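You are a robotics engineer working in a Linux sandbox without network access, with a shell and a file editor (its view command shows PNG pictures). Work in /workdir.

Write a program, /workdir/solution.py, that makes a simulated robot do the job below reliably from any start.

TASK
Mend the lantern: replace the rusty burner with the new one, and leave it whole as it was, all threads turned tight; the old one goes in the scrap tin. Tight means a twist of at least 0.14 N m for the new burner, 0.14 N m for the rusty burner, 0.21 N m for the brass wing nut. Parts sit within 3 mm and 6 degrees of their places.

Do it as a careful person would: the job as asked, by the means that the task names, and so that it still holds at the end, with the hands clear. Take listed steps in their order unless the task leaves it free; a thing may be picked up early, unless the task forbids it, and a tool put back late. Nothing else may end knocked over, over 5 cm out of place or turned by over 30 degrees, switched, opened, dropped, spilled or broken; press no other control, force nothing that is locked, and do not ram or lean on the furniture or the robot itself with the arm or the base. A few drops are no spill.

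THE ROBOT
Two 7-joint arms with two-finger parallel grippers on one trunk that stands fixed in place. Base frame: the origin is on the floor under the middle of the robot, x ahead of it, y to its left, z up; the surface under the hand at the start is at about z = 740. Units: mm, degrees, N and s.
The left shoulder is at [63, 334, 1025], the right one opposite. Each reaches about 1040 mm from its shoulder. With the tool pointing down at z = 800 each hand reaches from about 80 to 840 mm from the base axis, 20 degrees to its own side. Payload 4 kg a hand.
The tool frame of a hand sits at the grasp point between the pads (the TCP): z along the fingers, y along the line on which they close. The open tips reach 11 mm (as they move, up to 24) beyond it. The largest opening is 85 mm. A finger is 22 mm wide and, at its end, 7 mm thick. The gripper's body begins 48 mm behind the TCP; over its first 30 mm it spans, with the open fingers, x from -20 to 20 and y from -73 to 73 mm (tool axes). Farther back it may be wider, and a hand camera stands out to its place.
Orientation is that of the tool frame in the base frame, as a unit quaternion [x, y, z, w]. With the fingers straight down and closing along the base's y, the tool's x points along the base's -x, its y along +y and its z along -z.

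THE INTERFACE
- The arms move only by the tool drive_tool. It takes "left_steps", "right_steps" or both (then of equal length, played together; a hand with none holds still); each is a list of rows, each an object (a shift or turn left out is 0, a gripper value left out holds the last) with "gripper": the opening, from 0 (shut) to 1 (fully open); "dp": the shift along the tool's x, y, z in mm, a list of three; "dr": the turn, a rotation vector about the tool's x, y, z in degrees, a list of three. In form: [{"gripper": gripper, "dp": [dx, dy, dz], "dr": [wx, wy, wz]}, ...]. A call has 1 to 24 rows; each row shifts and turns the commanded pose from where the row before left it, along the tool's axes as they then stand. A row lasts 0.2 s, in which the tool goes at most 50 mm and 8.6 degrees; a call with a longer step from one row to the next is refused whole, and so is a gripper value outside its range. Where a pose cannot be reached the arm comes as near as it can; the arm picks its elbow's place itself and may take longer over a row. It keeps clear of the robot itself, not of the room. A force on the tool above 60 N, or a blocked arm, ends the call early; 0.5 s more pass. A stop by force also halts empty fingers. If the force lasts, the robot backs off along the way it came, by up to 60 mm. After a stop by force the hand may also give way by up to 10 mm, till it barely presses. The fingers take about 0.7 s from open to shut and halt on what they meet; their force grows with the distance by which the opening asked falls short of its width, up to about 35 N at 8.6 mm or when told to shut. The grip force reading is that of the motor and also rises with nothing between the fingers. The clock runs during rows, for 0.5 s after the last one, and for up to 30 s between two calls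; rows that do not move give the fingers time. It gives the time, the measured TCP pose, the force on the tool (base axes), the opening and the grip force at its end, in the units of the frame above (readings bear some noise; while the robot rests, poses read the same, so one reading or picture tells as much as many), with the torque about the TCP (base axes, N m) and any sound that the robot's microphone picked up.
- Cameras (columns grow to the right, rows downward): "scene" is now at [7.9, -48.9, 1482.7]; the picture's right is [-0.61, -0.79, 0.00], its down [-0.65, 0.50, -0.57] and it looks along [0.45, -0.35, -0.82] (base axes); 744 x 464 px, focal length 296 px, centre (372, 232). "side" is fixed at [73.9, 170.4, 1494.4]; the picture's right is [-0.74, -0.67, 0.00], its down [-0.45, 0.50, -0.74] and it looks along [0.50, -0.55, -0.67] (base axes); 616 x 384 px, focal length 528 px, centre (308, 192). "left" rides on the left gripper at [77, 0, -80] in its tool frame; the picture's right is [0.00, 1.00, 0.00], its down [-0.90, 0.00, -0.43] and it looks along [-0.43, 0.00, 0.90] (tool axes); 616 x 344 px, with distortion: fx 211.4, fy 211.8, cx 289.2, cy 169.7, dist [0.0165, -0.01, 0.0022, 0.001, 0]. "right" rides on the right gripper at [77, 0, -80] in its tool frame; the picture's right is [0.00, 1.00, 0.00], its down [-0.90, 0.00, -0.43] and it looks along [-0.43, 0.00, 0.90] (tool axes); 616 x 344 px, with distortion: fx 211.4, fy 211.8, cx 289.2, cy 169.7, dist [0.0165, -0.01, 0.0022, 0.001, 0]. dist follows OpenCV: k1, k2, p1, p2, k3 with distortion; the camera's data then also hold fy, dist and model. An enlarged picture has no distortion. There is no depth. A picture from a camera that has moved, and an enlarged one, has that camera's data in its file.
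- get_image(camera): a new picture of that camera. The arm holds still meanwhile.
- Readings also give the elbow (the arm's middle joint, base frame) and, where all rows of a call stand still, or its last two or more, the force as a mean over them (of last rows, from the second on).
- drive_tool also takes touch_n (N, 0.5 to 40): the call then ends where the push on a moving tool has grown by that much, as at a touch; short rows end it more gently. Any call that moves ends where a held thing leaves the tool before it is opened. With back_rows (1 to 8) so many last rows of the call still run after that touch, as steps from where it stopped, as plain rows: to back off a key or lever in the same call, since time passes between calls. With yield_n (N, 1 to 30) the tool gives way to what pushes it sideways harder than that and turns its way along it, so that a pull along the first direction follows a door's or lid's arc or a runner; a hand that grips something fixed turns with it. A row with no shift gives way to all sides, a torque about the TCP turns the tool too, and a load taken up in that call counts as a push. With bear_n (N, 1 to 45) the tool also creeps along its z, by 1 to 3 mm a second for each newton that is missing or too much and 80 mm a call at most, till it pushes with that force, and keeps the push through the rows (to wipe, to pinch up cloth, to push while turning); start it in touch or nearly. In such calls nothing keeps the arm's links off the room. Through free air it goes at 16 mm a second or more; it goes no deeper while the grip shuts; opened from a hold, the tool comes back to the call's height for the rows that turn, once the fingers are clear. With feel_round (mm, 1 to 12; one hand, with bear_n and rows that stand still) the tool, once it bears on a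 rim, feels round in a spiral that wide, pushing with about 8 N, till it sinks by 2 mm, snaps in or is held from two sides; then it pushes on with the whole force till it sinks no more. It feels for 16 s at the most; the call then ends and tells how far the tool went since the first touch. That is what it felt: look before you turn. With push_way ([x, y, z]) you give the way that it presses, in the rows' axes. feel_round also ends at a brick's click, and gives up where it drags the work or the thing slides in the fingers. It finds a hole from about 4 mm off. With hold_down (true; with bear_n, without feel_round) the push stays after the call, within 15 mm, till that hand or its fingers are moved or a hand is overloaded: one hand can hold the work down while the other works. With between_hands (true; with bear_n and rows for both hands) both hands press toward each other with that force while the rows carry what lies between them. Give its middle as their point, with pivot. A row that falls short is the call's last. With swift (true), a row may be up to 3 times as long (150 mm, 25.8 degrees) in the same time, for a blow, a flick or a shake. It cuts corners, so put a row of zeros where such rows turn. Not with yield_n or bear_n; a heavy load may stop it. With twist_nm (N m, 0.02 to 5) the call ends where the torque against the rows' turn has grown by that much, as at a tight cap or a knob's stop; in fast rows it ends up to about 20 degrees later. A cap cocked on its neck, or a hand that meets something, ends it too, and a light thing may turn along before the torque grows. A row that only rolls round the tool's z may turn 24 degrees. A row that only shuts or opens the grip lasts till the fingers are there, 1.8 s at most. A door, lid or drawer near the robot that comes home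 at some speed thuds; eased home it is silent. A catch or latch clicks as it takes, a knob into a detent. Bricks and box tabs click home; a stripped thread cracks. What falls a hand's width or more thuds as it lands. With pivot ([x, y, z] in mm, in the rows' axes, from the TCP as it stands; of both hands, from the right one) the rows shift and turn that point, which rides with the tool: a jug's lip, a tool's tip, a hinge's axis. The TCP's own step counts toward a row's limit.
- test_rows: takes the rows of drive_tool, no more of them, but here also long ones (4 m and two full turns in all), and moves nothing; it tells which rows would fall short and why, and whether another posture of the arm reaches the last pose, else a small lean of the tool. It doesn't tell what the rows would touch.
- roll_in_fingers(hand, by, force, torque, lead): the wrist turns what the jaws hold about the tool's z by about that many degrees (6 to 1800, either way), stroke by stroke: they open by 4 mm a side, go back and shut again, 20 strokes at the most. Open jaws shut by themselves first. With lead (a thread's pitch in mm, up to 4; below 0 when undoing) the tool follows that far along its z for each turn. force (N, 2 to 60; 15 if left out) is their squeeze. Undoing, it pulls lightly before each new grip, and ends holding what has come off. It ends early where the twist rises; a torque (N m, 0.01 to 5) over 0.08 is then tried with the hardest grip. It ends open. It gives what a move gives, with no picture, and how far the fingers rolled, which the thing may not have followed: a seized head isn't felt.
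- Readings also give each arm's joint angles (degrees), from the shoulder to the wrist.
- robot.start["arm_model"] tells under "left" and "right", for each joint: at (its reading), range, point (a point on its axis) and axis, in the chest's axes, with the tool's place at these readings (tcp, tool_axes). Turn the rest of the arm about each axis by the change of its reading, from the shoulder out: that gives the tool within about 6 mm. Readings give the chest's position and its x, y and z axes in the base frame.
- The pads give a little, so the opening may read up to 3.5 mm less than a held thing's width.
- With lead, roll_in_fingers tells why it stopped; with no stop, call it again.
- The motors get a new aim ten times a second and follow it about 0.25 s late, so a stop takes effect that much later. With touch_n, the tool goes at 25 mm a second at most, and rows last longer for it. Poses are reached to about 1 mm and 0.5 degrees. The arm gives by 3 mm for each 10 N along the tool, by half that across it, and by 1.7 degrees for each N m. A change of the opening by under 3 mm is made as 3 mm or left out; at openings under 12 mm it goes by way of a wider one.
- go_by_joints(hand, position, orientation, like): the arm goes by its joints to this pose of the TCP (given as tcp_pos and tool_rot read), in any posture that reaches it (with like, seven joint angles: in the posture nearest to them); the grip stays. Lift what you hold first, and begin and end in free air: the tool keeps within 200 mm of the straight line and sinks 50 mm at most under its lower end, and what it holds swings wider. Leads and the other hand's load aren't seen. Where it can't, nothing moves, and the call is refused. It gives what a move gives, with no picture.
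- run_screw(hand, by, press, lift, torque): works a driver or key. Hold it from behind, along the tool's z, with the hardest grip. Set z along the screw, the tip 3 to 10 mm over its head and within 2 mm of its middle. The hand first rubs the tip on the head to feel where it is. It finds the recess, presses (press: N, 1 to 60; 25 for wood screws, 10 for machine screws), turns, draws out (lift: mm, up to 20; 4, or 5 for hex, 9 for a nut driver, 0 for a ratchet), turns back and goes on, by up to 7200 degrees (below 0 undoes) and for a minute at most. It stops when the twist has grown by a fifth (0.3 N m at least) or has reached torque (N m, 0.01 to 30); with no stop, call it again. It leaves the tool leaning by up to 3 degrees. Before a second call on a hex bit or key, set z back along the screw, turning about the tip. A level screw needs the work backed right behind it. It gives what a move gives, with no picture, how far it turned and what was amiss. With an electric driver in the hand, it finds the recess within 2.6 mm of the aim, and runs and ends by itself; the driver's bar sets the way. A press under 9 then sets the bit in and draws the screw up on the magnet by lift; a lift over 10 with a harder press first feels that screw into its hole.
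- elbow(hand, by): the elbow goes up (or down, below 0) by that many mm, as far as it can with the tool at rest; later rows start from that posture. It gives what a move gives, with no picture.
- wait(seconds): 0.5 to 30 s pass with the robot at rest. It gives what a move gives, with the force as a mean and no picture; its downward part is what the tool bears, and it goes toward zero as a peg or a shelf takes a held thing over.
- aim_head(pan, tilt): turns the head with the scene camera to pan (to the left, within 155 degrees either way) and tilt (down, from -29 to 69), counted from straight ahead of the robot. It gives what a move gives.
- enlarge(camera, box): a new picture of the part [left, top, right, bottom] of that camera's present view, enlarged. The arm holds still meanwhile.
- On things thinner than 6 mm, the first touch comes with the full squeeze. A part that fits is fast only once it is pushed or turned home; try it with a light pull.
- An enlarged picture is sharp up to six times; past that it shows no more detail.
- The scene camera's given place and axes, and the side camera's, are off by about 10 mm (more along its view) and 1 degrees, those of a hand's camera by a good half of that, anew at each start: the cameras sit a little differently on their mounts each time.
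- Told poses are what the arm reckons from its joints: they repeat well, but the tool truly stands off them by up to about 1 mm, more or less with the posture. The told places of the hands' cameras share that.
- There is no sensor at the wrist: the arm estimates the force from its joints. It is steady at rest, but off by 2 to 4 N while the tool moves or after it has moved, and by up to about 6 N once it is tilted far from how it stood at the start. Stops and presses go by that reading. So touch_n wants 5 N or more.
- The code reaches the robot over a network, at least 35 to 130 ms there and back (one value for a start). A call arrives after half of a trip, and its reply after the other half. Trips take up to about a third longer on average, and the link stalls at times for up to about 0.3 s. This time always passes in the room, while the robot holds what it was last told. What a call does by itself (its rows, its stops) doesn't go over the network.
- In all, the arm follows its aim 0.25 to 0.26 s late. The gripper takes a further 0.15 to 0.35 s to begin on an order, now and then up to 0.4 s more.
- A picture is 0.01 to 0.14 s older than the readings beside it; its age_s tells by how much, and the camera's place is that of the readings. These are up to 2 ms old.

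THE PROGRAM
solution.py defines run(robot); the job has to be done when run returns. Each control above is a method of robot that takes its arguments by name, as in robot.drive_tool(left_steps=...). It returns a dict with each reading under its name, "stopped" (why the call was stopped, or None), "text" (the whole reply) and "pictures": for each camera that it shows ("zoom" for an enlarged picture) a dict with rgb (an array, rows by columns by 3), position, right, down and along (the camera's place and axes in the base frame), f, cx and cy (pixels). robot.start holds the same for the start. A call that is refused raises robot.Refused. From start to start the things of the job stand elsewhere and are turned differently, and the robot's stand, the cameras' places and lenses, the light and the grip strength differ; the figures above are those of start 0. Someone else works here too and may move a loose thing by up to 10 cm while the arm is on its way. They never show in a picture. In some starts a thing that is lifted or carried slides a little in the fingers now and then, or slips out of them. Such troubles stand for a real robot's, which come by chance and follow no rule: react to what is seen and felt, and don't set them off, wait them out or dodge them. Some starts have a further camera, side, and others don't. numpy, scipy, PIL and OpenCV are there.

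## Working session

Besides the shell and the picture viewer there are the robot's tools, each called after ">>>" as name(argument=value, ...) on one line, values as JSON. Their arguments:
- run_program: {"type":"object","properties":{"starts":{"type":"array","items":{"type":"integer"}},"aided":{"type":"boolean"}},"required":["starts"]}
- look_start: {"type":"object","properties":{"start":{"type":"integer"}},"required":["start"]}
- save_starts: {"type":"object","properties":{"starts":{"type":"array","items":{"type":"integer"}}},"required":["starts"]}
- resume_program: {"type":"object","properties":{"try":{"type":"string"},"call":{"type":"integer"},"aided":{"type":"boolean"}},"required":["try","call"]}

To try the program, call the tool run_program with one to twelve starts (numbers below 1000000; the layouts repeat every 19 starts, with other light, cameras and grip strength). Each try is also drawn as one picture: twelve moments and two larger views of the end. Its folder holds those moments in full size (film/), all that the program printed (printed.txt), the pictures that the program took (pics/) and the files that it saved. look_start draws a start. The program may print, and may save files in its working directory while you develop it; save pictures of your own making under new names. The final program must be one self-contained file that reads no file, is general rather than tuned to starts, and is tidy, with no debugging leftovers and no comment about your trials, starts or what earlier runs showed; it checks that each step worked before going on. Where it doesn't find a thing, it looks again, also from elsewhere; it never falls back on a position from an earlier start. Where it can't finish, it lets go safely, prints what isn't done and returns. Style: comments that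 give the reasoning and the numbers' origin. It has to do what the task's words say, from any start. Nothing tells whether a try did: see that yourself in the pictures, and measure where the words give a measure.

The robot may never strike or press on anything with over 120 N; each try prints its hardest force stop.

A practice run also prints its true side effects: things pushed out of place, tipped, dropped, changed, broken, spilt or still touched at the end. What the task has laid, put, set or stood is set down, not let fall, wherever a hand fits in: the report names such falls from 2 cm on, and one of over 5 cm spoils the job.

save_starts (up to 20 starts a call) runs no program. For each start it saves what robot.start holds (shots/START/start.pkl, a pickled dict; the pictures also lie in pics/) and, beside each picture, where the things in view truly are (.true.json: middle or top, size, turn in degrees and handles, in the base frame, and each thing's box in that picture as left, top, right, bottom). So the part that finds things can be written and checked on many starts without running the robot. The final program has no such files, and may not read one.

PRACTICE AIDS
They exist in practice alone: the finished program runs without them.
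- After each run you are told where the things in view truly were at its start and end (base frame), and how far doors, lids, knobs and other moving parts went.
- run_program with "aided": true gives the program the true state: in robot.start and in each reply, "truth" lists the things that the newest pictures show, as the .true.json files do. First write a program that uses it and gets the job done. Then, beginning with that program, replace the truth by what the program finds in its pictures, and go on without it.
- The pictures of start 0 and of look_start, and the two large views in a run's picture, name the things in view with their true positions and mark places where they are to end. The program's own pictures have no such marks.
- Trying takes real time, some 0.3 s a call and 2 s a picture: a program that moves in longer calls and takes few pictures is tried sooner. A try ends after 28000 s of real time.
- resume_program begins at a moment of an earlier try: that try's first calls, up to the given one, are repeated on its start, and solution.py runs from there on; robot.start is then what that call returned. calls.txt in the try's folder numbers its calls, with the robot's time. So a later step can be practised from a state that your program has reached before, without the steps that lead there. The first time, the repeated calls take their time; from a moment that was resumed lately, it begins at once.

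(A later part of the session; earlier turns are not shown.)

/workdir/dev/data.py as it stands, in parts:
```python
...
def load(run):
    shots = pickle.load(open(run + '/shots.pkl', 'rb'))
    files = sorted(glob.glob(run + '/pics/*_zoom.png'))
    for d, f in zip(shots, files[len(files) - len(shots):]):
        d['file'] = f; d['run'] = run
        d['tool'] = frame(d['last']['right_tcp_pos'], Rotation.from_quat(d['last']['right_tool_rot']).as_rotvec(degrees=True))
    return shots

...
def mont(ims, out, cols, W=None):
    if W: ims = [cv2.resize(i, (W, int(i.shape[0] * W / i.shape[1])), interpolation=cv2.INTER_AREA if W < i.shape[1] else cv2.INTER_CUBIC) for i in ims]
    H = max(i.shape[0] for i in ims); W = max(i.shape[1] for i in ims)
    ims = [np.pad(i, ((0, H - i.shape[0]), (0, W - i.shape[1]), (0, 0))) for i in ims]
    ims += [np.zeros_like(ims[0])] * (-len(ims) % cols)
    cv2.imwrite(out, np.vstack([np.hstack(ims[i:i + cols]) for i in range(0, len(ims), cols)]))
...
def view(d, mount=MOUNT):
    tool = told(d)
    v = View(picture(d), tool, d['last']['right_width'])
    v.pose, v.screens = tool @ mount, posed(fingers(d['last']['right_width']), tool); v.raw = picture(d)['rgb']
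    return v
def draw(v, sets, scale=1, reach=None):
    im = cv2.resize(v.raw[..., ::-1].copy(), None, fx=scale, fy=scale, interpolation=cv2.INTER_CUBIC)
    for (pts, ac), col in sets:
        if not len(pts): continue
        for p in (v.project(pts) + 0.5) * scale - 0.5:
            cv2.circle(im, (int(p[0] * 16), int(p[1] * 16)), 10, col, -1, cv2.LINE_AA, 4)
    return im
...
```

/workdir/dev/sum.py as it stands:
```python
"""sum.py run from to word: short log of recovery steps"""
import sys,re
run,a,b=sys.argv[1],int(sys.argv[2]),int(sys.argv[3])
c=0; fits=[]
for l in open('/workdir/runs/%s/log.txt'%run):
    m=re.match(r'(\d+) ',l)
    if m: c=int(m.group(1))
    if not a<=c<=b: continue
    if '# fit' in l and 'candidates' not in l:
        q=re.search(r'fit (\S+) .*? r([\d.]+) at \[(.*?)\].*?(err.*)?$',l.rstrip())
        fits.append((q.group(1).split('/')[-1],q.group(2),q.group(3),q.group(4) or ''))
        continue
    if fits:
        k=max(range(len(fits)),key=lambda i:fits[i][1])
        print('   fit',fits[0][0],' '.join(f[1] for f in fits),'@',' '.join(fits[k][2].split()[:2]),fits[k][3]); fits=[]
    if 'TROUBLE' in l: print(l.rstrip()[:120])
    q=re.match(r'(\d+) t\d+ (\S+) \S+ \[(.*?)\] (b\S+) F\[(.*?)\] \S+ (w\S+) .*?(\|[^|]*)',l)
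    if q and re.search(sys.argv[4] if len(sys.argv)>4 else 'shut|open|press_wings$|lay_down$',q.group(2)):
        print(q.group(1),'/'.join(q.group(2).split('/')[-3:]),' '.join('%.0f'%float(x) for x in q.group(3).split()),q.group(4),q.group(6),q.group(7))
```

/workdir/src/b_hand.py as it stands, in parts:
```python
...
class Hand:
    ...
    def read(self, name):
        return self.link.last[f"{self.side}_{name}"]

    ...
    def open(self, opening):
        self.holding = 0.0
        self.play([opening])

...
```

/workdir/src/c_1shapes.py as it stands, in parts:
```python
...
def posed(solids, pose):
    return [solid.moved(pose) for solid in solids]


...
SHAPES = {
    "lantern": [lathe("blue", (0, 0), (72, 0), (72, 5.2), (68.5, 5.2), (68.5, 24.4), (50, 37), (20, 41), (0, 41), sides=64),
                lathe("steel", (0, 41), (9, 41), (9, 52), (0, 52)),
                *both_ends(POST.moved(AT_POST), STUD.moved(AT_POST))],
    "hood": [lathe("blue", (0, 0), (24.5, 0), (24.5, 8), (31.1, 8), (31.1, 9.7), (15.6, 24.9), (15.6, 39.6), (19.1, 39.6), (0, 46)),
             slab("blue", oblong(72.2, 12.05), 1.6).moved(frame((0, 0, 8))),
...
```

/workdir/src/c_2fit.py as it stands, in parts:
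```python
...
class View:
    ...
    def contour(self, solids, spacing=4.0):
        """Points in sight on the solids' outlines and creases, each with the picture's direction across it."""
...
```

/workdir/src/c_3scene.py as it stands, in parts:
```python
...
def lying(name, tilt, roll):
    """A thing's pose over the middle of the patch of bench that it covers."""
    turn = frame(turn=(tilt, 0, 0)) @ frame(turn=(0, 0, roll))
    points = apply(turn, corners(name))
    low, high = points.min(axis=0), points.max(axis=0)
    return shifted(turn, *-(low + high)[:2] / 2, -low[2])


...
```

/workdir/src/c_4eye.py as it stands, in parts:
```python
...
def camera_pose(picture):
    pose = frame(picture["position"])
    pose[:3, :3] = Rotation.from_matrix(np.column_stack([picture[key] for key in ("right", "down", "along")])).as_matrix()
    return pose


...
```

```bash
cd /workdir && python dev/sum.py 050_start53 179 270 | cut -c1-130; python dev/sum.py 050_start52 406 585 | cut -c1-130
```

```text
   # TROUBLE park/set_down/travel: ('the part slipped out of the fingers',)
180 recover/let_go/open 497 -247 846 b-28 w67.8 |globe 555 -319 768 y18 t90 
   fit at_rest 0.12 0.26 @ 555.8 -317.3 err 0.8 1.7 h1.5 (t90 z733)
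   fit at_rest 0.15 0.17 @ 252.8 -416.3 err -302.2 -97.3 h-19.2 (t90 z733)
   fit at_rest 0.16 0.19 @ 531.3 -182.9 err -23.7 136.1 h41.7 (t90 z733)
   fit at_rest 0.11 0.24 @ 555.3 -317.9 err 0.3 1.1 h2.0 (t90 z733)
229 tend/fetch/shut 553 -312 761 b-15 w48.3 |globe 584 -321 767 y72 t90 
233 tend/fetch/lay_down 540 -329 856 b-0 w48.3 |globe 573 -330 861 y88 t90 
234 tend/fetch/lay_down 540 -329 808 b-0 w48.3 |globe 572 -330 813 y88 t90 
235 tend/fetch/lay_down 541 -329 761 b-0 w48.3 |globe 573 -330 767 y87 t90 
236 tend/fetch/lay_down 540 -329 762 b-0 w48.3 |globe 573 -330 767 y87 t90 
237 lay_down/let_go/open 540 -329 762 b-0 w64.3 |globe 573 -330 767 y87 t90 
   fit at_rest 0.15 0.30 @ 574.1 -329.7 err 1.1 0.3 h1.1 (t90 z733)
   fit turn_over 0.21 @ 574.0 -329.7 err 1.0 0.3 h0.7 (t90 z733)
   # TROUBLE search/tend/turn_over: ('the globe has rolled on',)
   fit at_rest 0.14 0.30 @ 574.1 -329.7 err 1.1 0.3 h1.2 (t90 z733)
   fit turn_over 0.21 @ 573.8 -329.7 err 0.8 0.3 h0.6 (t90 z733)
   # TROUBLE search/tend/turn_over: ('the globe has rolled on',)
   fit at_rest 0.15 0.30 @ 574.2 -329.2 err 1.2 0.8 h0.8 (t90 z733)
   fit turn_over 0.21 @ 573.6 -329.7 err 0.6 0.3 h0.4 (t90 z733)
   # TROUBLE search/tend/turn_over: ('the globe has rolled on',)
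   fit at_rest 0.14 0.29 @ 573.8 -329.6 err 0.8 0.4 h1.6 (t90 z733)
   fit turn_over 0.21 @ 573.8 -329.6 err 0.8 0.4 h0.6 (t90 z733)
   # TROUBLE search/tend/turn_over: ('the globe has rolled on',)
   # TROUBLE refit/put_on/travel: ('the part slipped out of the fingers',)
407 recover/let_go/open 507 -206 898 b-34 w68.8 |tank 542 -142 820 y-15 t0 
   fit at_rest 0.11 0.24 @ 463.6 -303.3 err 1.6 1.7 h-4.4 (t90 z731)
   # TROUBLE sightings/travel/arrive: ('the right hand does not get to its place',)
   fit at_rest 0.16 0.21 @ 557.7 -191.3 err 95.7 113.7 h-54.9 (t90 z731)
   fit at_rest 0.12 0.25 @ 463.2 -303.3 err 1.2 1.7 h-3.8 (t90 z731)
460 tend/fetch/shut 470 -307 818 b-15 w0.0 |globe 471 -304 767 y-23 t90 
   fit at_rest 0.13 0.20 @ 478.1 -305.9 err 0.1 1.1 h1.9 (t90 z740)
   fit at_rest 0.12 0.19 @ 685.6 -647.5 err 207.6 -340.5 h-84.7 (t90 z740)
   # TROUBLE sightings/travel/arrive: ('the right hand does not get to its place',)
500 tend/fetch/shut 486 -304 818 b-15 w4.4 |globe 479 -301 767 y-17 t88 
   # TROUBLE search/tend/fetch: ('the part slipped out of the fingers',)
502 lay_down/let_go/open 482 -300 828 b-15 w15.9 |globe 504 -315 767 y-22 t90 
   fit at_rest 0.11 0.26 @ 505.8 -314.9 err 1.8 0.1 h0.5 (t90 z727)
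   fit at_rest 0.09 0.13 @ 223.2 -568.2 err -280.8 -253.2 h31.5 (t90 z727)
   fit at_rest 0.15 0.22 @ 564.7 -191.7 err 60.7 123.3 h-49.1 (t90 z727)
   fit at_rest 0.13 0.23 @ 505.6 -314.6 err 1.6 0.4 h-5.9 (t90 z727)
545 tend/fetch/shut 507 -313 807 b-30 w54.8 |globe 502 -320 768 y-18 t102 
   # TROUBLE search/tend/fetch: ('the part slipped out of the fingers',)
547 lay_down/let_go/open 505 -312 833 b-30 w15.9 |globe 495 -328 768 y-34 t90 
   fit at_rest 0.10 0.27 @ 496.0 -328.1 err 1.0 -0.1 h-3.7 (t90 z728)
   # TROUBLE sightings/travel/arrive: ('the right hand does not get to its place',)
   fit at_rest 0.09 0.08 @ 224.0 -552.3 err -271.0 -224.3 h34.0 (t90 z728)
   fit at_rest 0.11 0.30 @ 495.6 -327.8 err 0.6 0.2 h-4.2 (t90 z728)
   fit turn_over 0.19 @ 495.0 -328.4 err -0.0 -0.4 h-4.4 (t90 z728)
   # TROUBLE search/tend/turn_over: ('the globe has rolled on',)
   fit at_rest 0.12 0.30 @ 495.5 -328.2 err 0.5 -0.2 h-3.4 (t90 z728)
   fit turn_over 0.18 @ 495.2 -328.7 err 0.2 -0.7 h-3.6 (t90 z728)
   # TROUBLE search/tend/turn_over: ('the globe has rolled on',)
```

```bash
cd /workdir && python dev/sum.py 050_start56 321 1000 | cut -c1-110 | grep -v "stroke_back\|on_bench" | head -75; python - <<'EOF'
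exec(open('/workdir/dev/data.py').read())
ims=[]
for r,cs in (('050_start53',(184,241,244)),('050_start52',(412,576,573))):
    S=load('runs/'+r)
    for c in cs:
        d=min(S,key=lambda d:abs(d['call']-c)); v=view(d); v.tool=camera_pose(d['cam'])@np.linalg.inv(d['more']['eye.told']); v.tool[:3,3]=d['tool'][:3,3]; v.pose=v.tool@d['mount']
        f=d['fits'][-1]
        ims.append(draw(v,[(v.contour(posed(SHAPES['globe'],f[1]@lying('globe',96,0)),8),(0,0,255))])); print(r,d['call'],d['where'],f[2])
mont(ims,'tmp/a.png',3,440)
EOF
```

```text
321 recover/let_go/open 556 -192 865 b29 w42.3 |burner 553 -179 798 y-161 t11 
   fit on_lantern 0.13 @ 544.1 -144.9 err -8.9 34.1 h-34.0 (t11 z776)
   fit at_rest 0.00 0.00 0.00 @ 547.0 -171.0 err -6.0 8.0 h-19.0 (t11 z776)
   fit at_rest 0.14 0.16 0.19 @ 573.4 -394.6 err 20.4 -215.6 h60.3 (t11 z776)
   fit at_rest 0.00 0.00 0.16 @ 562.3 -199.5 err 9.3 -20.5 h0.4 (t11 z776)
   fit at_rest 0.13 0.24 0.17 @ 677.2 -399.9 err 124.2 -220.9 h70.8 (t11 z776)
376 tend/fetch/shut 584 -397 767 b-45 w0.0 |tin 640 -473 757 y-92 t0 
406 tend/fetch/shut 670 -420 768 b-45 w2.7 |tin 599 -441 758 y-135 t0 
409 tend/fetch/lay_down 600 -300 821 b0 w2.7 |tin 564 -364 810 y-90 t0 
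410 tend/fetch/lay_down 600 -300 774 b0 w2.7 |tin 564 -365 763 y-90 t0 
411 tend/fetch/lay_down 599 -300 768 b0 w2.7 |tin 564 -365 758 y-90 t0 
412 lay_down/let_go/open 600 -300 768 b0 w18.9 |tin 564 -365 757 y-90 t0 
   fit at_rest 0.00 0.00 0.00 @ 532.0 -159.0 err -21.0 20.0 h-19.0 (t11 z776)
   fit at_rest 0.15 0.19 0.14 @ 544.1 -374.1 err -8.9 -195.1 h71.3 (t11 z776)
   fit at_rest 0.22 0.24 0.24 @ 598.7 -307.2 err 45.7 -128.2 h-8.6 (t11 z776)
   fit at_rest 0.00 0.00 0.00 @ 559.0 -177.0 err 6.0 2.0 h-19.0 (t11 z776)
   fit at_rest 0.14 0.18 0.19 @ 609.2 -390.5 err 56.2 -211.5 h81.3 (t11 z776)
   fit at_rest 0.13 0.21 0.16 @ 586.2 -435.3 err 33.2 -256.3 h-19.5 (t11 z776)
458 tend/fetch/shut 553 -195 801 b-90 w0.0 |burner 554 -169 799 y-170 t10 
477 tend/fetch/shut 599 -389 768 b-60 w3.3 |tin 546 -396 757 y-60 t0 
480 tend/fetch/lay_down 600 -299 821 b0 w2.7 |tin 579 -349 810 y0 t0 
481 tend/fetch/lay_down 600 -299 773 b0 w2.7 |tin 579 -348 763 y0 t0 
482 tend/fetch/lay_down 600 -299 768 b0 w2.7 |tin 579 -348 758 y0 t0 
483 lay_down/let_go/open 600 -299 768 b0 w18.9 |tin 579 -349 757 y0 t0 
   fit at_rest 0.00 0.00 0.00 @ 538.0 -150.0 err -17.0 20.0 h-11.0 (t10 z777)
   fit at_rest 0.17 0.21 0.21 @ 592.9 -384.9 err 37.9 -214.9 h-80.7 (t10 z777)
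   fit at_rest 0.16 0.19 0.21 @ 540.1 -318.4 err -14.9 -148.4 h-0.8 (t10 z777)
   fit at_rest 0.00 0.00 0.00 @ 562.0 -168.0 err 7.0 2.0 h-11.0 (t10 z777)
   fit at_rest 0.14 0.17 0.18 @ 643.4 -386.0 err 88.4 -216.0 h68.8 (t10 z777)
   fit at_rest 0.19 0.22 0.19 @ 588.3 -406.5 err 33.3 -236.5 h29.6 (t10 z777)
541 tend/fetch/shut 643 -390 769 b60 w13.2 |tin 581 -349 757 y-1 t0 
544 tend/fetch/lay_down 600 -300 842 b0 w12.9 |tin 606 -227 833 y-61 t2 
545 lay_down/let_go/open 600 -300 841 b0 w29.1 |tin 605 -260 771 y-69 t12 
   fit at_rest 0.00 0.00 0.00 @ 562.0 -135.0 err -14.0 27.0 h-18.0 (t10 z777)
   fit at_rest 0.17 0.19 0.23 @ 615.0 -206.5 err 39.0 -44.5 h81.7 (t10 z777)
   fit at_rest 0.13 0.14 0.15 @ 575.6 -281.1 err -0.4 -119.1 h-38.2 (t10 z777)
   fit at_rest 0.18 0.18 0.00 @ 552.0 -206.8 err -24.0 -44.8 h-18.0 (t10 z777)
   fit at_rest 0.00 0.19 0.00 @ 600.2 -136.1 err 24.2 25.9 h-76.6 (t10 z777)
   fit at_rest 0.16 0.23 0.18 @ 560.5 -281.5 err -15.5 -119.5 h-78.1 (t10 z777)
591 tend/fetch/shut 541 -226 820 b-90 w0.0 |burner 576 -162 799 y-162 t10 
620 tend/fetch/shut 580 -288 799 b-15 w0.0 |tin 609 -262 757 y-69 t0 
   fit at_rest 0.17 0.20 0.25 @ 619.0 -197.6 err 43.0 -36.6 h-83.4 (t10 z777)
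   fit at_rest 0.12 0.23 0.19 @ 548.0 -203.9 err -28.0 -42.9 h3.7 (t10 z777)
   fit at_rest 0.15 0.27 0.18 @ 572.6 -281.7 err -3.4 -120.7 h-86.5 (t10 z777)
658 tend/fetch/shut 625 -218 771 b-45 w2.7 |tin 618 -280 757 y-45 t0 
661 tend/fetch/lay_down 600 -300 813 b0 w2.7 |tin 641 -349 810 y0 t15 
662 tend/fetch/lay_down 601 -299 804 b0 w0.0 |tin 648 -350 757 y1 t0 
   # TROUBLE tend/fetch/lay_down: ('the part slipped out of the fingers',)
   fit at_rest 0.00 0.00 0.00 @ 559.0 -135.0 err -17.0 26.0 h-17.0 (t10 z777)
   fit at_rest 0.16 0.23 0.19 @ 603.4 -308.2 err 27.4 -147.2 h-16.3 (t10 z777)
   fit at_rest 0.19 0.22 0.21 @ 596.2 -388.5 err 20.2 -227.5 h72.8 (t10 z777)
   fit at_rest 0.00 0.00 0.00 @ 583.0 -156.0 err 7.0 5.0 h-17.0 (t10 z777)
   fit at_rest 0.17 0.20 0.24 @ 580.7 -375.0 err 4.7 -214.0 h73.6 (t10 z777)
   fit at_rest 0.16 0.20 0.27 @ 671.6 -402.2 err 95.6 -241.2 h-16.1 (t10 z777)
710 tend/fetch/shut 588 -171 805 b-15 w0.0 |tank 561 -134 820 y-4 t0 
729 tend/fetch/shut 592 -396 768 b-45 w14.7 |tin 653 -355 757 y-4 t0 
732 tend/fetch/lay_down 480 -420 849 b-30 w14.7 |tin 529 -365 839 y11 t1 
733 lay_down/let_go/open 480 -420 849 b-30 w30.9 |tin 522 -394 757 y-5 t0 
   fit at_rest 0.18 0.29 0.46 @ 524.7 -245.8 err -0.3 1.2 h-0.4 (t90 z734)
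   fit turn_over 0.41 @ 524.9 -245.0 err -0.1 2.0 h-0.2 (t90 z734)
742 tend/turn_over/shut 528 -234 766 b75 w33.6 |burner 525 -247 757 y165 t90 
746 tend/turn_over/lay_down 610 -636 766 b-30 w33.6 |burner 600 -631 757 y60 t90 
747 lay_down/let_go/open 610 -636 765 b-30 w49.5 |burner 587 -629 753 y122 t121 
   fit at_rest 0.27 0.56 0.24 @ 590.5 -631.3 err 3.5 -2.3 h-72.6 (t121 z726)
   fit turn_over 0.36 @ 590.5 -631.4 err 3.5 -2.4 h-72.6 (t121 z726)
763 tend/turn_over/shut 585 -626 766 b-40 w33.3 |burner 587 -629 753 y122 t121 
775 tend/turn_over/lay_down 486 -486 766 b-45 w33.3 |burner 476 -477 764 y-32 t26 
776 lay_down/let_go/open 486 -486 766 b-45 w49.2 |burner 484 -485 759 y-32 t0 
   fit at_rest 0.47 0.26 0.21 @ 484.4 -484.3 err 0.4 0.7 h32.0 (t0 z740)
790 pick_up/close_on/shut 484 -484 768 b-15 w33.6 |burner 484 -485 759 y-32 t0 
   fit in_hand 0.48 @ 522.1 -395.2 err 0.1 0.8 h14.5 (t0 z759)
805 set_down/let_go/open 521 -394 776 b-19 w46.5 |tin 522 -394 757 y-5 t0 
   fit at_rest 0.18 0.15 0.21 @ 579.6 -367.3 err 57.6 28.7 h43.6 (t0 z744)
   fit at_rest 0.10 0.16 0.13 @ 558.2 -428.2 err 36.2 -32.2 h-75.4 (t0 z744)
   fit at_rest 0.12 0.14 0.12 @ 466.7 -434.3 err -55.3 -38.3 h-86.7 (t0 z744)Traceback (most recent call last):
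  File "<stdin>", line 7, in <module>
IndexError: list index out of range
```

View /workdir/tmp/a.png

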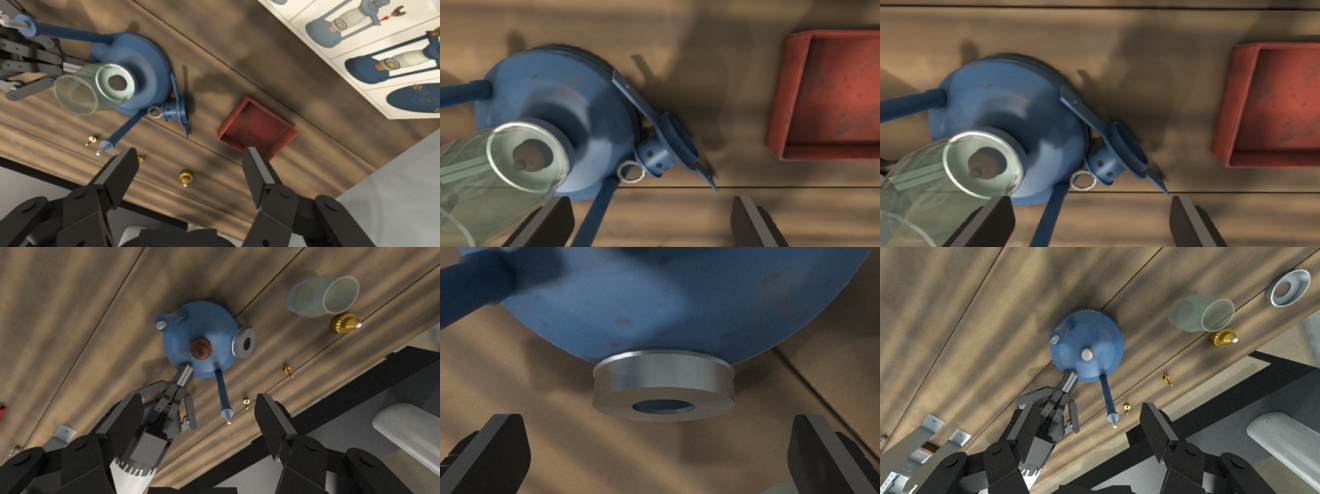

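```bash
cd /workdir; wc -l src/*; cat src/a_geometry.py src/b_hand.py
```

```text
  113 src/a_geometry.py
  187 src/b_hand.py
   82 src/c_1shapes.py
  172 src/c_2fit.py
  174 src/c_3scene.py
  251 src/c_4eye.py
  802 src/d_job.py
 1781 total
import contextlib
import copy
import functools
import math
from dataclasses import dataclass

import cv2
import numpy as np
from scipy import ndimage
from scipy.spatial.transform import Rotation

BENCH = 740.0                 # height of the bench top, from the robot's description
UP = np.array([0.0, 0.0, 1.0])


class Stuck(Exception):
    """The job can't go on; the message says why."""


class Trouble(Stuck):
    """A step did not work, but may at another try."""


# ---------------------------------------------------------------- poses (4 x 4 matrices; mm, degrees)

def frame(origin=(0, 0, 0), turn=(0, 0, 0)):
    """A pose from a position and a rotation vector."""
    pose = np.eye(4)
    pose[:3, :3] = Rotation.from_rotvec(turn, degrees=True).as_matrix()
    pose[:3, 3] = origin
    return pose


def upright(xy, heading=0.0, z=BENCH):
    return frame((xy[0], xy[1], z), (0, 0, heading))


def pointing_down(point, bearing, lean=0.0):
    """A tool pose. The camera stands toward `bearing`; `lean` swings the tips toward the camera's side."""
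    return frame(point, (0, 0, bearing)) @ frame(turn=(180, 0, 0)) @ frame(turn=(0, lean, 0))


def shifted(pose, dx=0.0, dy=0.0, dz=0.0):
    return frame((dx, dy, dz)) @ pose


def spun(pose, angle):
    """The pose turned about the vertical through its own origin."""
    turned = frame(turn=(0, 0, angle)) @ pose
    turned[:3, 3] = pose[:3, 3]
    return turned


def apply(pose, points):
    return np.asarray(points, float) @ pose[:3, :3].T + pose[:3, 3]


def between(a, b):
    """Pose b in the axes of pose a."""
    return np.linalg.solve(a, b)


def turn_of(pose):
    return Rotation.from_matrix(pose[:3, :3]).as_rotvec(degrees=True)


def azimuth(vector):
    return math.degrees(math.atan2(vector[1], vector[0]))


def heading_of(pose):
    return azimuth(pose[:3, 0])


def tilt_of(pose):
    return math.degrees(math.acos(np.clip(pose[2, 2], -1, 1)))


def toward(angle):
    return np.array([math.cos(math.radians(angle)), math.sin(math.radians(angle))])


def wrap(angle, period=360.0):
    return (angle + period / 2) % period - period / 2


def facing(pose, heading):
    """The pose, or the same turned by half a turn, whichever is nearer to this heading."""
    return spun(pose, 180 * round((heading - heading_of(pose)) / 180))


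def length(vector):
    return float(np.linalg.norm(vector))


def apart(a, b):
    """Level distance between the origins of two poses."""
    return length(a[:2, 3] - b[:2, 3])


def blend(a, b, share, spin=0.0):
    """The pose `share` of the way from a to b; `spin` says which way round the vertical it goes."""
    rest = turn_of(between(a, spun(b, -spin)))
    pose = spun(a @ frame(turn=share * rest), share * spin)
    pose[:3, 3] = a[:3, 3] + share * (b[:3, 3] - a[:3, 3])
    return pose


def line(a, b, step=40.0, spin=0.0, turn=8.2):
    """Poses from a (left out) to b, close enough for one row each (the limits: 50 mm, 8.6 degrees)."""
    angle = abs(spin) + length(turn_of(between(a, spun(b, -spin))))
    count = max(1, math.ceil(max(length(b[:3, 3] - a[:3, 3]) / step, angle / turn) - 1e-6))
    return [blend(a, b, (i + 1) / count, spin) for i in range(count)]


# ---------------------------------------------------------------- the arms

class Link:
    """The robot, with its newest readings kept."""

    def __init__(self, robot):
        self.robot = robot
        self.last = robot.start

    def call(self, name, **arguments):
        try:
            reply = getattr(self.robot, name)(**arguments)
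        except self.robot.Refused as refusal:
            raise Trouble(f"{name} was refused ({refusal})") from refusal
        if "right_tcp_pos" in reply:
            self.last = reply
        return reply


def tip_depth(opening):
    """How far the finger tips reach beyond the TCP: they swing forward as they close."""
    return float(np.interp(opening, [21, 42, 59, 85], [23.7, 22, 19, 11]))


def hand_points(opening):
    """Points on the outside of the gripper, in the tool's axes, for keeping it clear of things."""
    half, tip = opening / 2, tip_depth(opening)
    finger = [(11, half, tip), (11, half + 7, tip), (11, half + 13, tip - 7), (11, half + 13, tip - 22),
              (13, half + 22, tip - 36), (14, half + 31, tip - 50), (14, 0.6 * half + 45, tip - 72),
              (14, 0.3 * half + 57, -76)]
    points = [(x * sx, y * sy, z) for x, y, z in finger for sx in (-1, 0, 1) for sy in (-1, 1)]
    points += [(x, y, -48) for x in (-20, 0, 20) for y in (-20, 0, 20)]                  # palm
    points += [(x, y, -85) for x in (-54, -42, -30, 48, 64, 82, 99) for y in (-16, 0, 16)]  # box and camera
    points += [(*(r * toward(a)), z) for r, z in ((45, -110), (50, -155), (55, -200), (60, -250), (70, -310))
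               for a in range(0, 360, 30)]                                               # wrist
    return np.array(points, float)


class Hand:
    """One arm. Rows count from the pose last commanded, so that pose is kept here as `aim`."""

    WRIST = 309.5             # from the TCP back to the wrist's middle, by the arm model
    REACH = (270.0, 712.0)    # shoulder to wrist: the links are 420 and 314 long, with the elbow not quite straight

    def __init__(self, link, side):
        self.link, self.side = link, side
        self.sense = 1 if side == "right" else -1    # the way the last joint counts, seen from above
        start = link.robot.start
        self.shoulder = np.add(start["chest position"], start["arm_model"][side]["point"][1]) \
            if "arm_model" in start else np.array([60.0, -330.0 * self.sense, 1025.0])
        self.aim = self.pose
        self.holding = 0.0    # the grip's width while it carries something

    def read(self, name):
        return self.link.last[f"{self.side}_{name}"]

    @property
    def pose(self):
        return frame(self.read("tcp_pos"), Rotation.from_quat(self.read("tool_rot")).as_rotvec(degrees=True))

    @property
    def width(self):
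        return self.read("width")

    def outward(self, pose):
        """The direction from the shoulder to the wrist."""
        return azimuth(pose[:3, 3] - self.WRIST * pose[:3, 2] - self.shoulder)

    def wrist_angle(self, pose):
        """The last joint's angle with the elbow up: 0 when the camera stands away from the shoulder."""
        return wrap(heading_of(pose) - self.outward(pose))

    def reaches(self, pose):
        """The last joint ends at 175 degrees, and the elbow's drift takes up to 25 of them; the one before ends at 117."""
        arm = pose[:3, 3] - self.WRIST * pose[:3, 2] - self.shoulder
        stretch = length(arm)
        if not self.REACH[0] < stretch < self.REACH[1]:
            return False
        dip = math.acos((stretch ** 2 + 314 ** 2 - 420 ** 2) / (2 * stretch * 314)) - math.asin(arm[2] / stretch)
        forearm = np.append(math.cos(dip) * toward(azimuth(arm)), -math.sin(dip))
        return abs(self.wrist_angle(pose)) <= 150 and forearm @ pose[:3, 2] > math.cos(math.radians(112))

    def spin_to(self, goal):
        """The turn about the vertical to the goal's bearing that keeps the last joint off its end stop."""
        joint = self.sense * self.read("joint angles")[6]
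        now = joint + wrap(self.wrist_angle(self.aim) - joint)
        return self.wrist_angle(goal) - now + wrap(self.outward(goal) - self.outward(self.aim))

    def play(self, steps, opening=None, **options):
        """Runs steps of a row each: a pose, an opening in mm, or None to stand still. Returns why it stopped."""
        for first in range(0, len(steps), 24):
            rows, aims = [], [self.aim]
            for step in steps[first:first + 24]:
                if step is None:
                    rows.append({})
                elif np.isscalar(step):
                    rows.append({"gripper": min(step / 85, 1)})
                else:                                # rounded as the robot rounds them, so that `aim` stays true
                    change = between(aims[-1], step)
                    shift, turn = change[:3, 3].round(1), turn_of(change).round(2)
                    rows.append({"dp": shift.tolist(), "dr": turn.tolist()})
                    aims.append(aims[-1] @ frame(shift, turn))
            if opening is not None and first == 0:
                rows[0]["gripper"] = min(opening / 85, 1)
            stopped = self.link.call("drive_tool", **{f"{self.side}_steps": rows}, **options)["stopped"]
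            self.aim = self.reached(aims) if stopped else aims[-1]
            if "bear_n" in options:
                self.aim = self.pose
            if self.holding and (self.width < 1.5 or "left the tool" in str(stopped)):
                self.holding = 0.0
                raise Trouble("the part slipped out of the fingers")
            if self.holding and abs(self.width - self.holding) > 2.5:
                self.holding = self.width
                raise Trouble("the part has slid a long way in the fingers")
            if stopped:
                return stopped
        return None

    def reached(self, aims):
        """After a stop the commanded pose lies on the planned path, where the tool got to."""
        pose = self.pose

        def miss(aim):
            change = between(aim, pose)
            return math.hypot(length(change[:3, 3]), 2 * length(turn_of(change)))

        path = [blend(a, b, share) for a, b in zip(aims, aims[1:]) for share in np.linspace(0, 1, 13)]
        best = min(path, key=miss, default=aims[0])
        return best if miss(best) < 3.5 else pose

    def move(self, goal, step=40.0, spin=0.0, **options):
        return self.play(line(self.aim, goal, step, spin), **options)

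    def rise(self, height, step=20.0, **options):
        return self.move(shifted(self.aim, dz=height), step, **options)

    def rise_to(self, height):
        if self.aim[2, 3] < height:
            self.rise(height - self.aim[2, 3], 25)

    def arrive(self, goal):
        """Ends a move through free air: makes up for any drift between `aim` and the tool."""
        for _ in range(3):
            change = between(goal, self.pose)
            if length(change[:3, 3]) < 2 and length(turn_of(change)) < 0.8:
                break
            self.aim = self.pose
            self.move(goal, 15)
        if length(between(goal, self.pose)[:3, 3]) > 6:
            raise Trouble(f"the {self.side} hand does not get to its place")
        self.trim()

    def trim(self):
        """In free air: draws `aim` to the tool. Poses scatter by about 1 mm, so less than that counts by half."""
        off = (self.pose - self.aim)[:2, 3]
        self.aim = shifted(self.aim, *(off if length(off) > 1 else off / 2))

    @staticmethod
    def rolls(start, angle, rise=0.0, turn=23.0):
        """Steps of a roll, anticlockwise from above; a row that only rolls may turn 24 degrees."""
        count = max(1, math.ceil(abs(angle) / turn))
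        return [start @ frame((0, 0, -rise * i / count), (0, 0, -angle * i / count)) for i in range(1, count + 1)]

    def roll(self, angle, rise=0.0, turn=23.0, **options):
        return self.play(self.rolls(self.aim, angle, rise, turn), **options)

    def open(self, opening):
        self.holding = 0.0
        self.play([opening])

    def shut(self):
        self.play([0.0])
        return self.width

    def unfold(self, goal):
        """Goes to a pose in the plain posture, elbow up. From some others the first joint runs into its stop."""
        like = [self.sense * self.outward(goal), 20, 0, 80, 0, 80, self.sense * self.wrist_angle(goal)]
        self.link.call("go_by_joints", hand=self.side, position=goal[:3, 3].tolist(), like=like,
                       orientation=Rotation.from_matrix(goal[:3, :3]).as_quat().tolist())
        self.aim = goal
        self.arrive(goal)

    def lift_elbow(self):
        """Rolling makes the elbow wander sideways and down, toward the other arm or the bench."""
        self.link.call("elbow", hand=self.side, by=200)
```

```bash
cd /workdir; cat src/c_1shapes.py src/c_2fit.py
```

```text
# ---------------------------------------------------------------- shapes, as the camera sees them

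class Solid:
    """A closed surface from a grid of points that wraps round both ways, kept as faces and as edges."""

    def __init__(self, grid, colour):
        self.grid, self.colour = grid, colour
        below, beside = np.roll(grid, -1, 0), np.roll(grid, -1, 1)
        across = np.roll(below, -1, 1)
        normals = np.cross(across - grid, below - beside)
        normals *= np.sign(np.sum(normals * grid)) / (np.linalg.norm(normals, axis=2, keepdims=True) + 1e-12)
        self.faces = np.stack([grid, beside, across, grid, across, below], 2).reshape(-1, 3, 3)
        self.normals = np.repeat(normals.reshape(-1, 3), 2, 0)
        self.edges = np.stack([grid, beside, grid, below], 2).reshape(-1, 2, 3)
        self.sides = np.stack([normals, np.roll(normals, 1, 0), normals, np.roll(normals, 1, 1)], 2).reshape(-1, 2, 3)
        self.sharp = np.sum(self.sides[:, 0] * self.sides[:, 1], axis=1) < math.cos(math.radians(40))

    def moved(self, pose):
        solid = copy.copy(self)
        solid.grid, solid.faces, solid.edges = (apply(pose, points) for points in (self.grid, self.faces, self.edges))
        solid.normals, solid.sides = (vectors @ pose[:3, :3].T for vectors in (self.normals, self.sides))
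        return solid


def lathe(colour, *profile, sides=32):
    """A turned part from a closed outline of (radius, height) pairs."""
    rings = [[(*(max(r, 0.01) * toward(360 * i / sides)), z) for i in range(sides)] for r, z in profile]
    return Solid(np.array(rings), colour)


def slab(colour, corners, thickness):
    """A plate with these corners, lying on its z = 0."""
    corners = np.array(corners, float)
    middle = corners.mean(axis=0) + 0.001 * (corners - corners.mean(axis=0))
    rings = zip((middle, corners, corners, middle), (0, 0, thickness, thickness))
    return Solid(np.array([np.column_stack([ring, np.full(len(ring), z)]) for ring, z in rings]), colour)


def oblong(half_x, half_y):
    return [(half_x, half_y), (-half_x, half_y), (-half_x, -half_y), (half_x, -half_y)]


def posed(solids, pose):
    return [solid.moved(pose) for solid in solids]


def both_ends(*solids):
    return [solid.moved(frame(turn=(0, 0, turn))) for solid in solids for turn in (0, 180)]


def burner(metal, wick):
    return [lathe(metal, (0, 0), (17.1, 0), (17.1, 14.1), (10.9, 15.4), (10.9, 25.4), (5, 33.7), (0, 33.7)),
            lathe(wick, (0, 33), (3.5, 33), (3.5, 37), (0, 37), sides=16)]


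# The outlines were measured in close pictures of the parts, to about 0.2 mm.
AT_POST = frame((60, 0, 0))
POST = lathe("blue", (0, 28), (5.9, 28), (5.9, 140), (7.5, 140), (7.5, 143.7), (0, 143.7), sides=24)
STUD = lathe("steel", (0, 143), (2.55, 143), (2.55, 157), (1.55, 159), (0, 159), sides=16)
HOLE = lathe("hole", (0, 9.5), (2.95, 9.5), (2.95, 9.7), (0, 9.7), sides=16)
RING = lathe("steel", *((11.7, 0) + 2.05 * toward(a) for a in range(0, 360, 36)), sides=24)
WING = slab("brass", [(7, 2), (14.1, 9), (15.1, 14.3), (13.2, 19.3), (8.6, 18.7), (5.5, 9)], 3.1)
SHAPES = {
    "lantern": [lathe("blue", (0, 0), (72, 0), (72, 5.2), (68.5, 5.2), (68.5, 24.4), (50, 37), (20, 41), (0, 41), sides=64),
                lathe("steel", (0, 41), (9, 41), (9, 52), (0, 52)),
                *both_ends(POST.moved(AT_POST), STUD.moved(AT_POST))],
    "hood": [lathe("blue", (0, 0), (24.5, 0), (24.5, 8), (31.1, 8), (31.1, 9.7), (15.6, 24.9), (15.6, 39.6), (19.1, 39.6), (0, 46)),
             slab("blue", oblong(72.2, 12.05), 1.6).moved(frame((0, 0, 8))),
             *both_ends(HOLE.moved(AT_POST)), RING.moved(frame((0, 0, 59.2), (90, 0, 0)))],
    "globe": [lathe("glass", (19.1, 0), (21.1, 0), (25.9, 16), (28.3, 36), (26.3, 56), (20.5, 81.9), (18.2, 81.9),
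                    (24.3, 56), (26.3, 36), (23.9, 16))],
    "cup": [lathe("steel", (12, 0), (24.1, 0), (27.3, 10), (26.7, 12.3), (24.6, 12.3), (24.7, 1.3), (12, 1.3))],
    "burner": burner("brass", "steel"),
    "rusty": burner("rust", "dark"),
    "nut": [lathe("brass", (2.7, 0), (7.05, 0), (7.05, 8.7), (2.7, 8.7)),
            *both_ends(WING.moved(frame((0, 1.55, 0), (90, 0, 0))))],
    "tin": [Solid(np.array([[(x, y, z) for x, y in oblong(65 - inset, 50 - inset)]
                            for inset, z in ((0, 0), (0, 35), (3, 35), (3, 4))], float), "red"),
            slab("red", oblong(62, 47), 4)],
}


def fingers(opening):
    """The gripper's own fingers and palm in the tool's axes, a little oversize: they hide things from its camera."""
    half, tip = opening / 2 - 0.5, tip_depth(opening)
    sections = [(0.01, half, half + 0.02, tip), (11.8, half, half + 9, tip), (11.8, half, half + 15, tip - 8),
                (11.8, half, half + 16, tip - 24), (15, half, half + 26, tip - 38), (20, 0.6 * half, half + 36, tip - 52),
                (20, 0.3 * half, 0.6 * half + 48, tip - 75), (0.01, 40, 40.02, tip - 75)]
    finger = Solid(np.array([[(x, inner, z), (x, outer, z), (-x, outer, z), (-x, inner, z)]
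                             for x, inner, outer, z in sections]), "dark")
    return [*both_ends(finger), slab("dark", oblong(21, 40), 30).moved(frame((0, 0, -78)))]


# ---------------------------------------------------------------- finding shapes in pictures

# Colours as (log red/green, log blue/green), counted from the bench's wood, which takes out the camera's cast.
TINTS = {"wood": (0, 0), "blue": (-0.45, 0.45), "steel": (-0.19, 0.21), "glass": (-0.17, 0.06),
         "brass": (0.05, -0.45), "rust": (0.2, 0), "red": (0.45, 0.04)}


class View:
    """One picture of a hand's camera, with that hand's pose and opening."""

    def __init__(self, picture, tool, opening):
        self.tool, self.opening = tool, opening
        self.pose = None                  # the camera's: x to the right, y down, z ahead
        self.screens = []                 # solids that hide things
        self.f, self.centre = picture["f"], np.array([picture["cx"], picture["cy"]]) - 0.5
        rgb = cv2.GaussianBlur(picture["rgb"].astype(np.float32), (0, 0), 1.0)
        self.size = np.array(rgb.shape[1::-1])
        self.tint = np.log((rgb[..., ::2] + 6) / (rgb[..., 1:2] + 6))
        round_about = cv2.GaussianBlur(rgb, (0, 0), 4) + 12
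        light = np.linalg.norm(round_about, axis=2, keepdims=True)
        hue = round_about / light
        self.slopes = []
        for axis in (1, 0):               # shadows and wood grain change only the brightness, so that counts less
            slope = np.gradient(rgb, axis=axis)
            self.slopes.append((slope - 0.7 * hue * np.sum(slope * hue, axis=2, keepdims=True)) / light)

    def local(self, points):
        return (points - self.pose[:3, 3]) @ self.pose[:3, :3]

    def project(self, points):
        local = self.local(points)
        return self.centre + self.f * local[..., :2] / np.maximum(local[..., 2:], 1)

    def shows(self, pixels):
        return np.all((pixels >= 4) & (pixels < self.size - 4), axis=-1)

    def coloured(self, colours, wood):
        """The pixels that are nearest to one of these colours."""
        nearest = np.argmin([np.sum((self.tint - wood - tint) ** 2, axis=2) for tint in TINTS.values()], axis=0)
        return np.isin(nearest, [list(TINTS).index(colour) for colour in colours])

    def unscreened(self, margin, but=()):
        """The pixels at least `margin` pixels clear of the screens, each taken as convex, but for those of some colours."""
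        mask = np.zeros(self.size[::-1], np.uint8)
        for solid in self.screens:
            points = solid.grid.reshape(-1, 3)
            points = points[self.local(points)[:, 2] > 10]
            if len(points) and solid.colour not in but:
                cv2.fillConvexPoly(mask, cv2.convexHull(np.int32(self.project(points).round())), 1)
        return cv2.dilate(mask, np.ones((2 * margin + 1,) * 2)) == 0

    def hidden(self, points, solids):
        """Which points lie behind a face: as a mix of its corners they have no share below 0, and over 1 in all."""
        eye = self.pose[:3, 3]
        rays = (points - eye).astype(np.float32)
        rays *= 1 - 0.6 / np.linalg.norm(rays, axis=1, keepdims=True)       # a face does not hide its own edge
        result = np.zeros(len(points), bool)
        for solid in solids:
            if solid.colour not in ("glass", "hole"):
                corners = solid.faces - eye
                corners = corners[(np.sum(corners[:, 0] * solid.normals, axis=1) < 0) & (abs(np.linalg.det(corners)) > 0.1)]
                shares = rays @ np.linalg.inv(corners).astype(np.float32).transpose(2, 1, 0)
                result |= np.any((shares.min(axis=0) >= 0) & (shares.sum(axis=0) > 1), axis=1)
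        return result

    def contour(self, solids, spacing=4.0):
        """Points in sight on the solids' outlines and creases, each with the picture's direction across it."""
        ends = []
        for solid in solids:
            facing = np.einsum("ijk,ik->ij", solid.sides, self.pose[:3, 3] - solid.edges[:, 0]) > 0
            ends.append(solid.edges[(facing[:, 0] != facing[:, 1]) | (solid.sharp & facing[:, 0])])
        ends = np.vstack(ends)
        ends = ends[np.all(self.local(ends)[..., 2] > 15, axis=1) & (np.linalg.norm(ends[:, 1] - ends[:, 0], axis=1) > 0.2)]
        runs = np.diff(self.project(ends), axis=1)[:, 0]
        lengths = np.linalg.norm(runs, axis=1) + 1e-9
        marks, total = np.arange(spacing / 2, lengths.sum(), spacing), np.cumsum(lengths)
        which = np.searchsorted(total, marks)
        share = ((total[which] - marks) / lengths[which])[:, None]
        points = ends[which, 0] * share + ends[which, 1] * (1 - share)
        across = runs[which][:, ::-1] * (1, -1) / lengths[which, None]
        keep = self.shows(self.project(points))
        keep[keep] = ~self.hidden(points[keep], [*solids, *self.screens])
        return points[keep], across[keep]

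    def strength(self, pixels, across):
        """How much of an edge, from 0 to 1, runs through each pixel; 0.02 a pixel is about the faintest real one."""
        x, y = (pixels[..., i].astype(np.float32) for i in (0, 1))
        across = across.astype(np.float32)
        slope = sum(cv2.remap(self.slopes[i], x, y, cv2.INTER_LINEAR) * across[..., i, None] for i in (0, 1))
        slope = np.linalg.norm(slope, axis=-1)
        return slope / (slope + 0.02)

    def misses(self, points, across, reach):
        """How far across each contour point the best edge near it lies, in pixels, and its strength."""
        steps = np.arange(-reach - 1, reach + 1.1, 0.5)
        found = self.strength(self.project(points)[:, None] + steps[:, None] * across[:, None], across[:, None])
        before, here, after = found[:, :-2], found[:, 1:-1], found[:, 2:]
        worth = here * (here > before) * (here >= after) * np.exp(-0.5 * (steps[1:-1] / reach) ** 2)
        best = np.arange(len(points)), worth.argmax(axis=1)
        bend = np.minimum(before[best] + after[best] - 2 * here[best], -1e-6)
        offset = np.clip((before[best] - after[best]) / (4 * bend), -0.25, 0.25)
        return steps[1:-1][best[1]] + offset, here[best] * (worth[best] > 0)

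    def rates(self, points, across, axes):
        """Pixels across the contour for each mm along, and each degree about, the three axes of a pose."""
        local = self.local(points)
        depth = local[:, 2:]
        pull = np.hstack([across, -np.sum(across * local[:, :2], axis=1, keepdims=True) / depth]) * self.f / depth
        pull = pull @ self.pose[:3, :3].T
        return np.hstack([pull @ axes[:3, :3], np.radians(np.cross(points - axes[:3, 3], pull) @ axes[:3, :3])])


def agreement(misses, strengths):
    """From 0 to 1: how much of a contour lies on edges. Bare wood gives about 0.1."""
    return float(np.sum(strengths * np.exp(-0.5 * (misses / 1.2) ** 2)) / (len(misses) + 10))


def solve_step(rates, misses, strengths, reach, spread, so_far):
    """The step that best takes up the misses; strays count little, and `spread` holds the total near 0."""
    prior = 4 / np.maximum(spread, 1e-4) ** 2         # neighbours err together, as if each were good to 2 pixels
    step, weights = np.zeros(len(spread)), strengths ** 2
    for _ in range(5):
        step = np.linalg.solve((rates.T * weights) @ rates + np.diag(prior), (rates.T * weights) @ misses - prior * so_far)
        weights = strengths ** 2 / (1 + ((misses - rates @ step) / (0.3 * reach + 0.2)) ** 2) ** 2
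    return step


def rough_step(view, solids, pose, spread):
    """Tries a grid of shifts and turns, 3 pixels apart, in the three freest ways. Returns the best and its worth."""
    points, across = view.contour(posed(solids, pose))
    if len(points) < 12:
        return np.zeros(6), 0.0
    points, across = (values[::1 + len(values) // 220] for values in (points, across))
    counts = np.minimum(2.5 * spread * np.percentile(abs(view.rates(points, across, pose)), 92, axis=0) // 3, 12)
    counts[np.argsort(counts)[:3]] = 0
    ways = [np.linspace(-2.5, 2.5, int(2 * count + 1)) * (count > 0) for count in counts]
    grid = np.stack(np.meshgrid(*ways), axis=-1).reshape(-1, 6)
    steps = grid * spread
    turns = Rotation.from_rotvec(steps[:, 3:], degrees=True).as_matrix()
    moved = apply(np.linalg.inv(pose), points) @ turns.transpose(0, 2, 1) + steps[:, None, :3]
    worth = view.strength(view.project(apply(pose, moved)), across[None]).mean(axis=1) - 0.003 * np.sum(grid ** 2, axis=1)
    return steps[worth.argmax()], worth.max()


def align(view, solids, guesses, spread):
    """Fits a pose near one of the guesses, and rates it from 0 to 1.

    `spread` tells how far off a guess may be, along and about its own axes (0: not at all).
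    """
    spread = np.array(spread, float)
    (total, _), guess = max(((rough_step(view, solids, guess, spread), guess) for guess in guesses), key=lambda r: r[0][1])
    for reach in (5, 4, 3, 2, 2):
        pose = guess @ frame(total[:3], total[3:])
        points, across = view.contour(posed(solids, pose))
        if len(points) < 12:
            return guess, 0.0
        misses, strengths = view.misses(points, across, reach)
        total = total + solve_step(view.rates(points, across, pose), misses, strengths, reach, spread, total)
    return guess @ frame(total[:3], total[3:]), agreement(misses, strengths)
```

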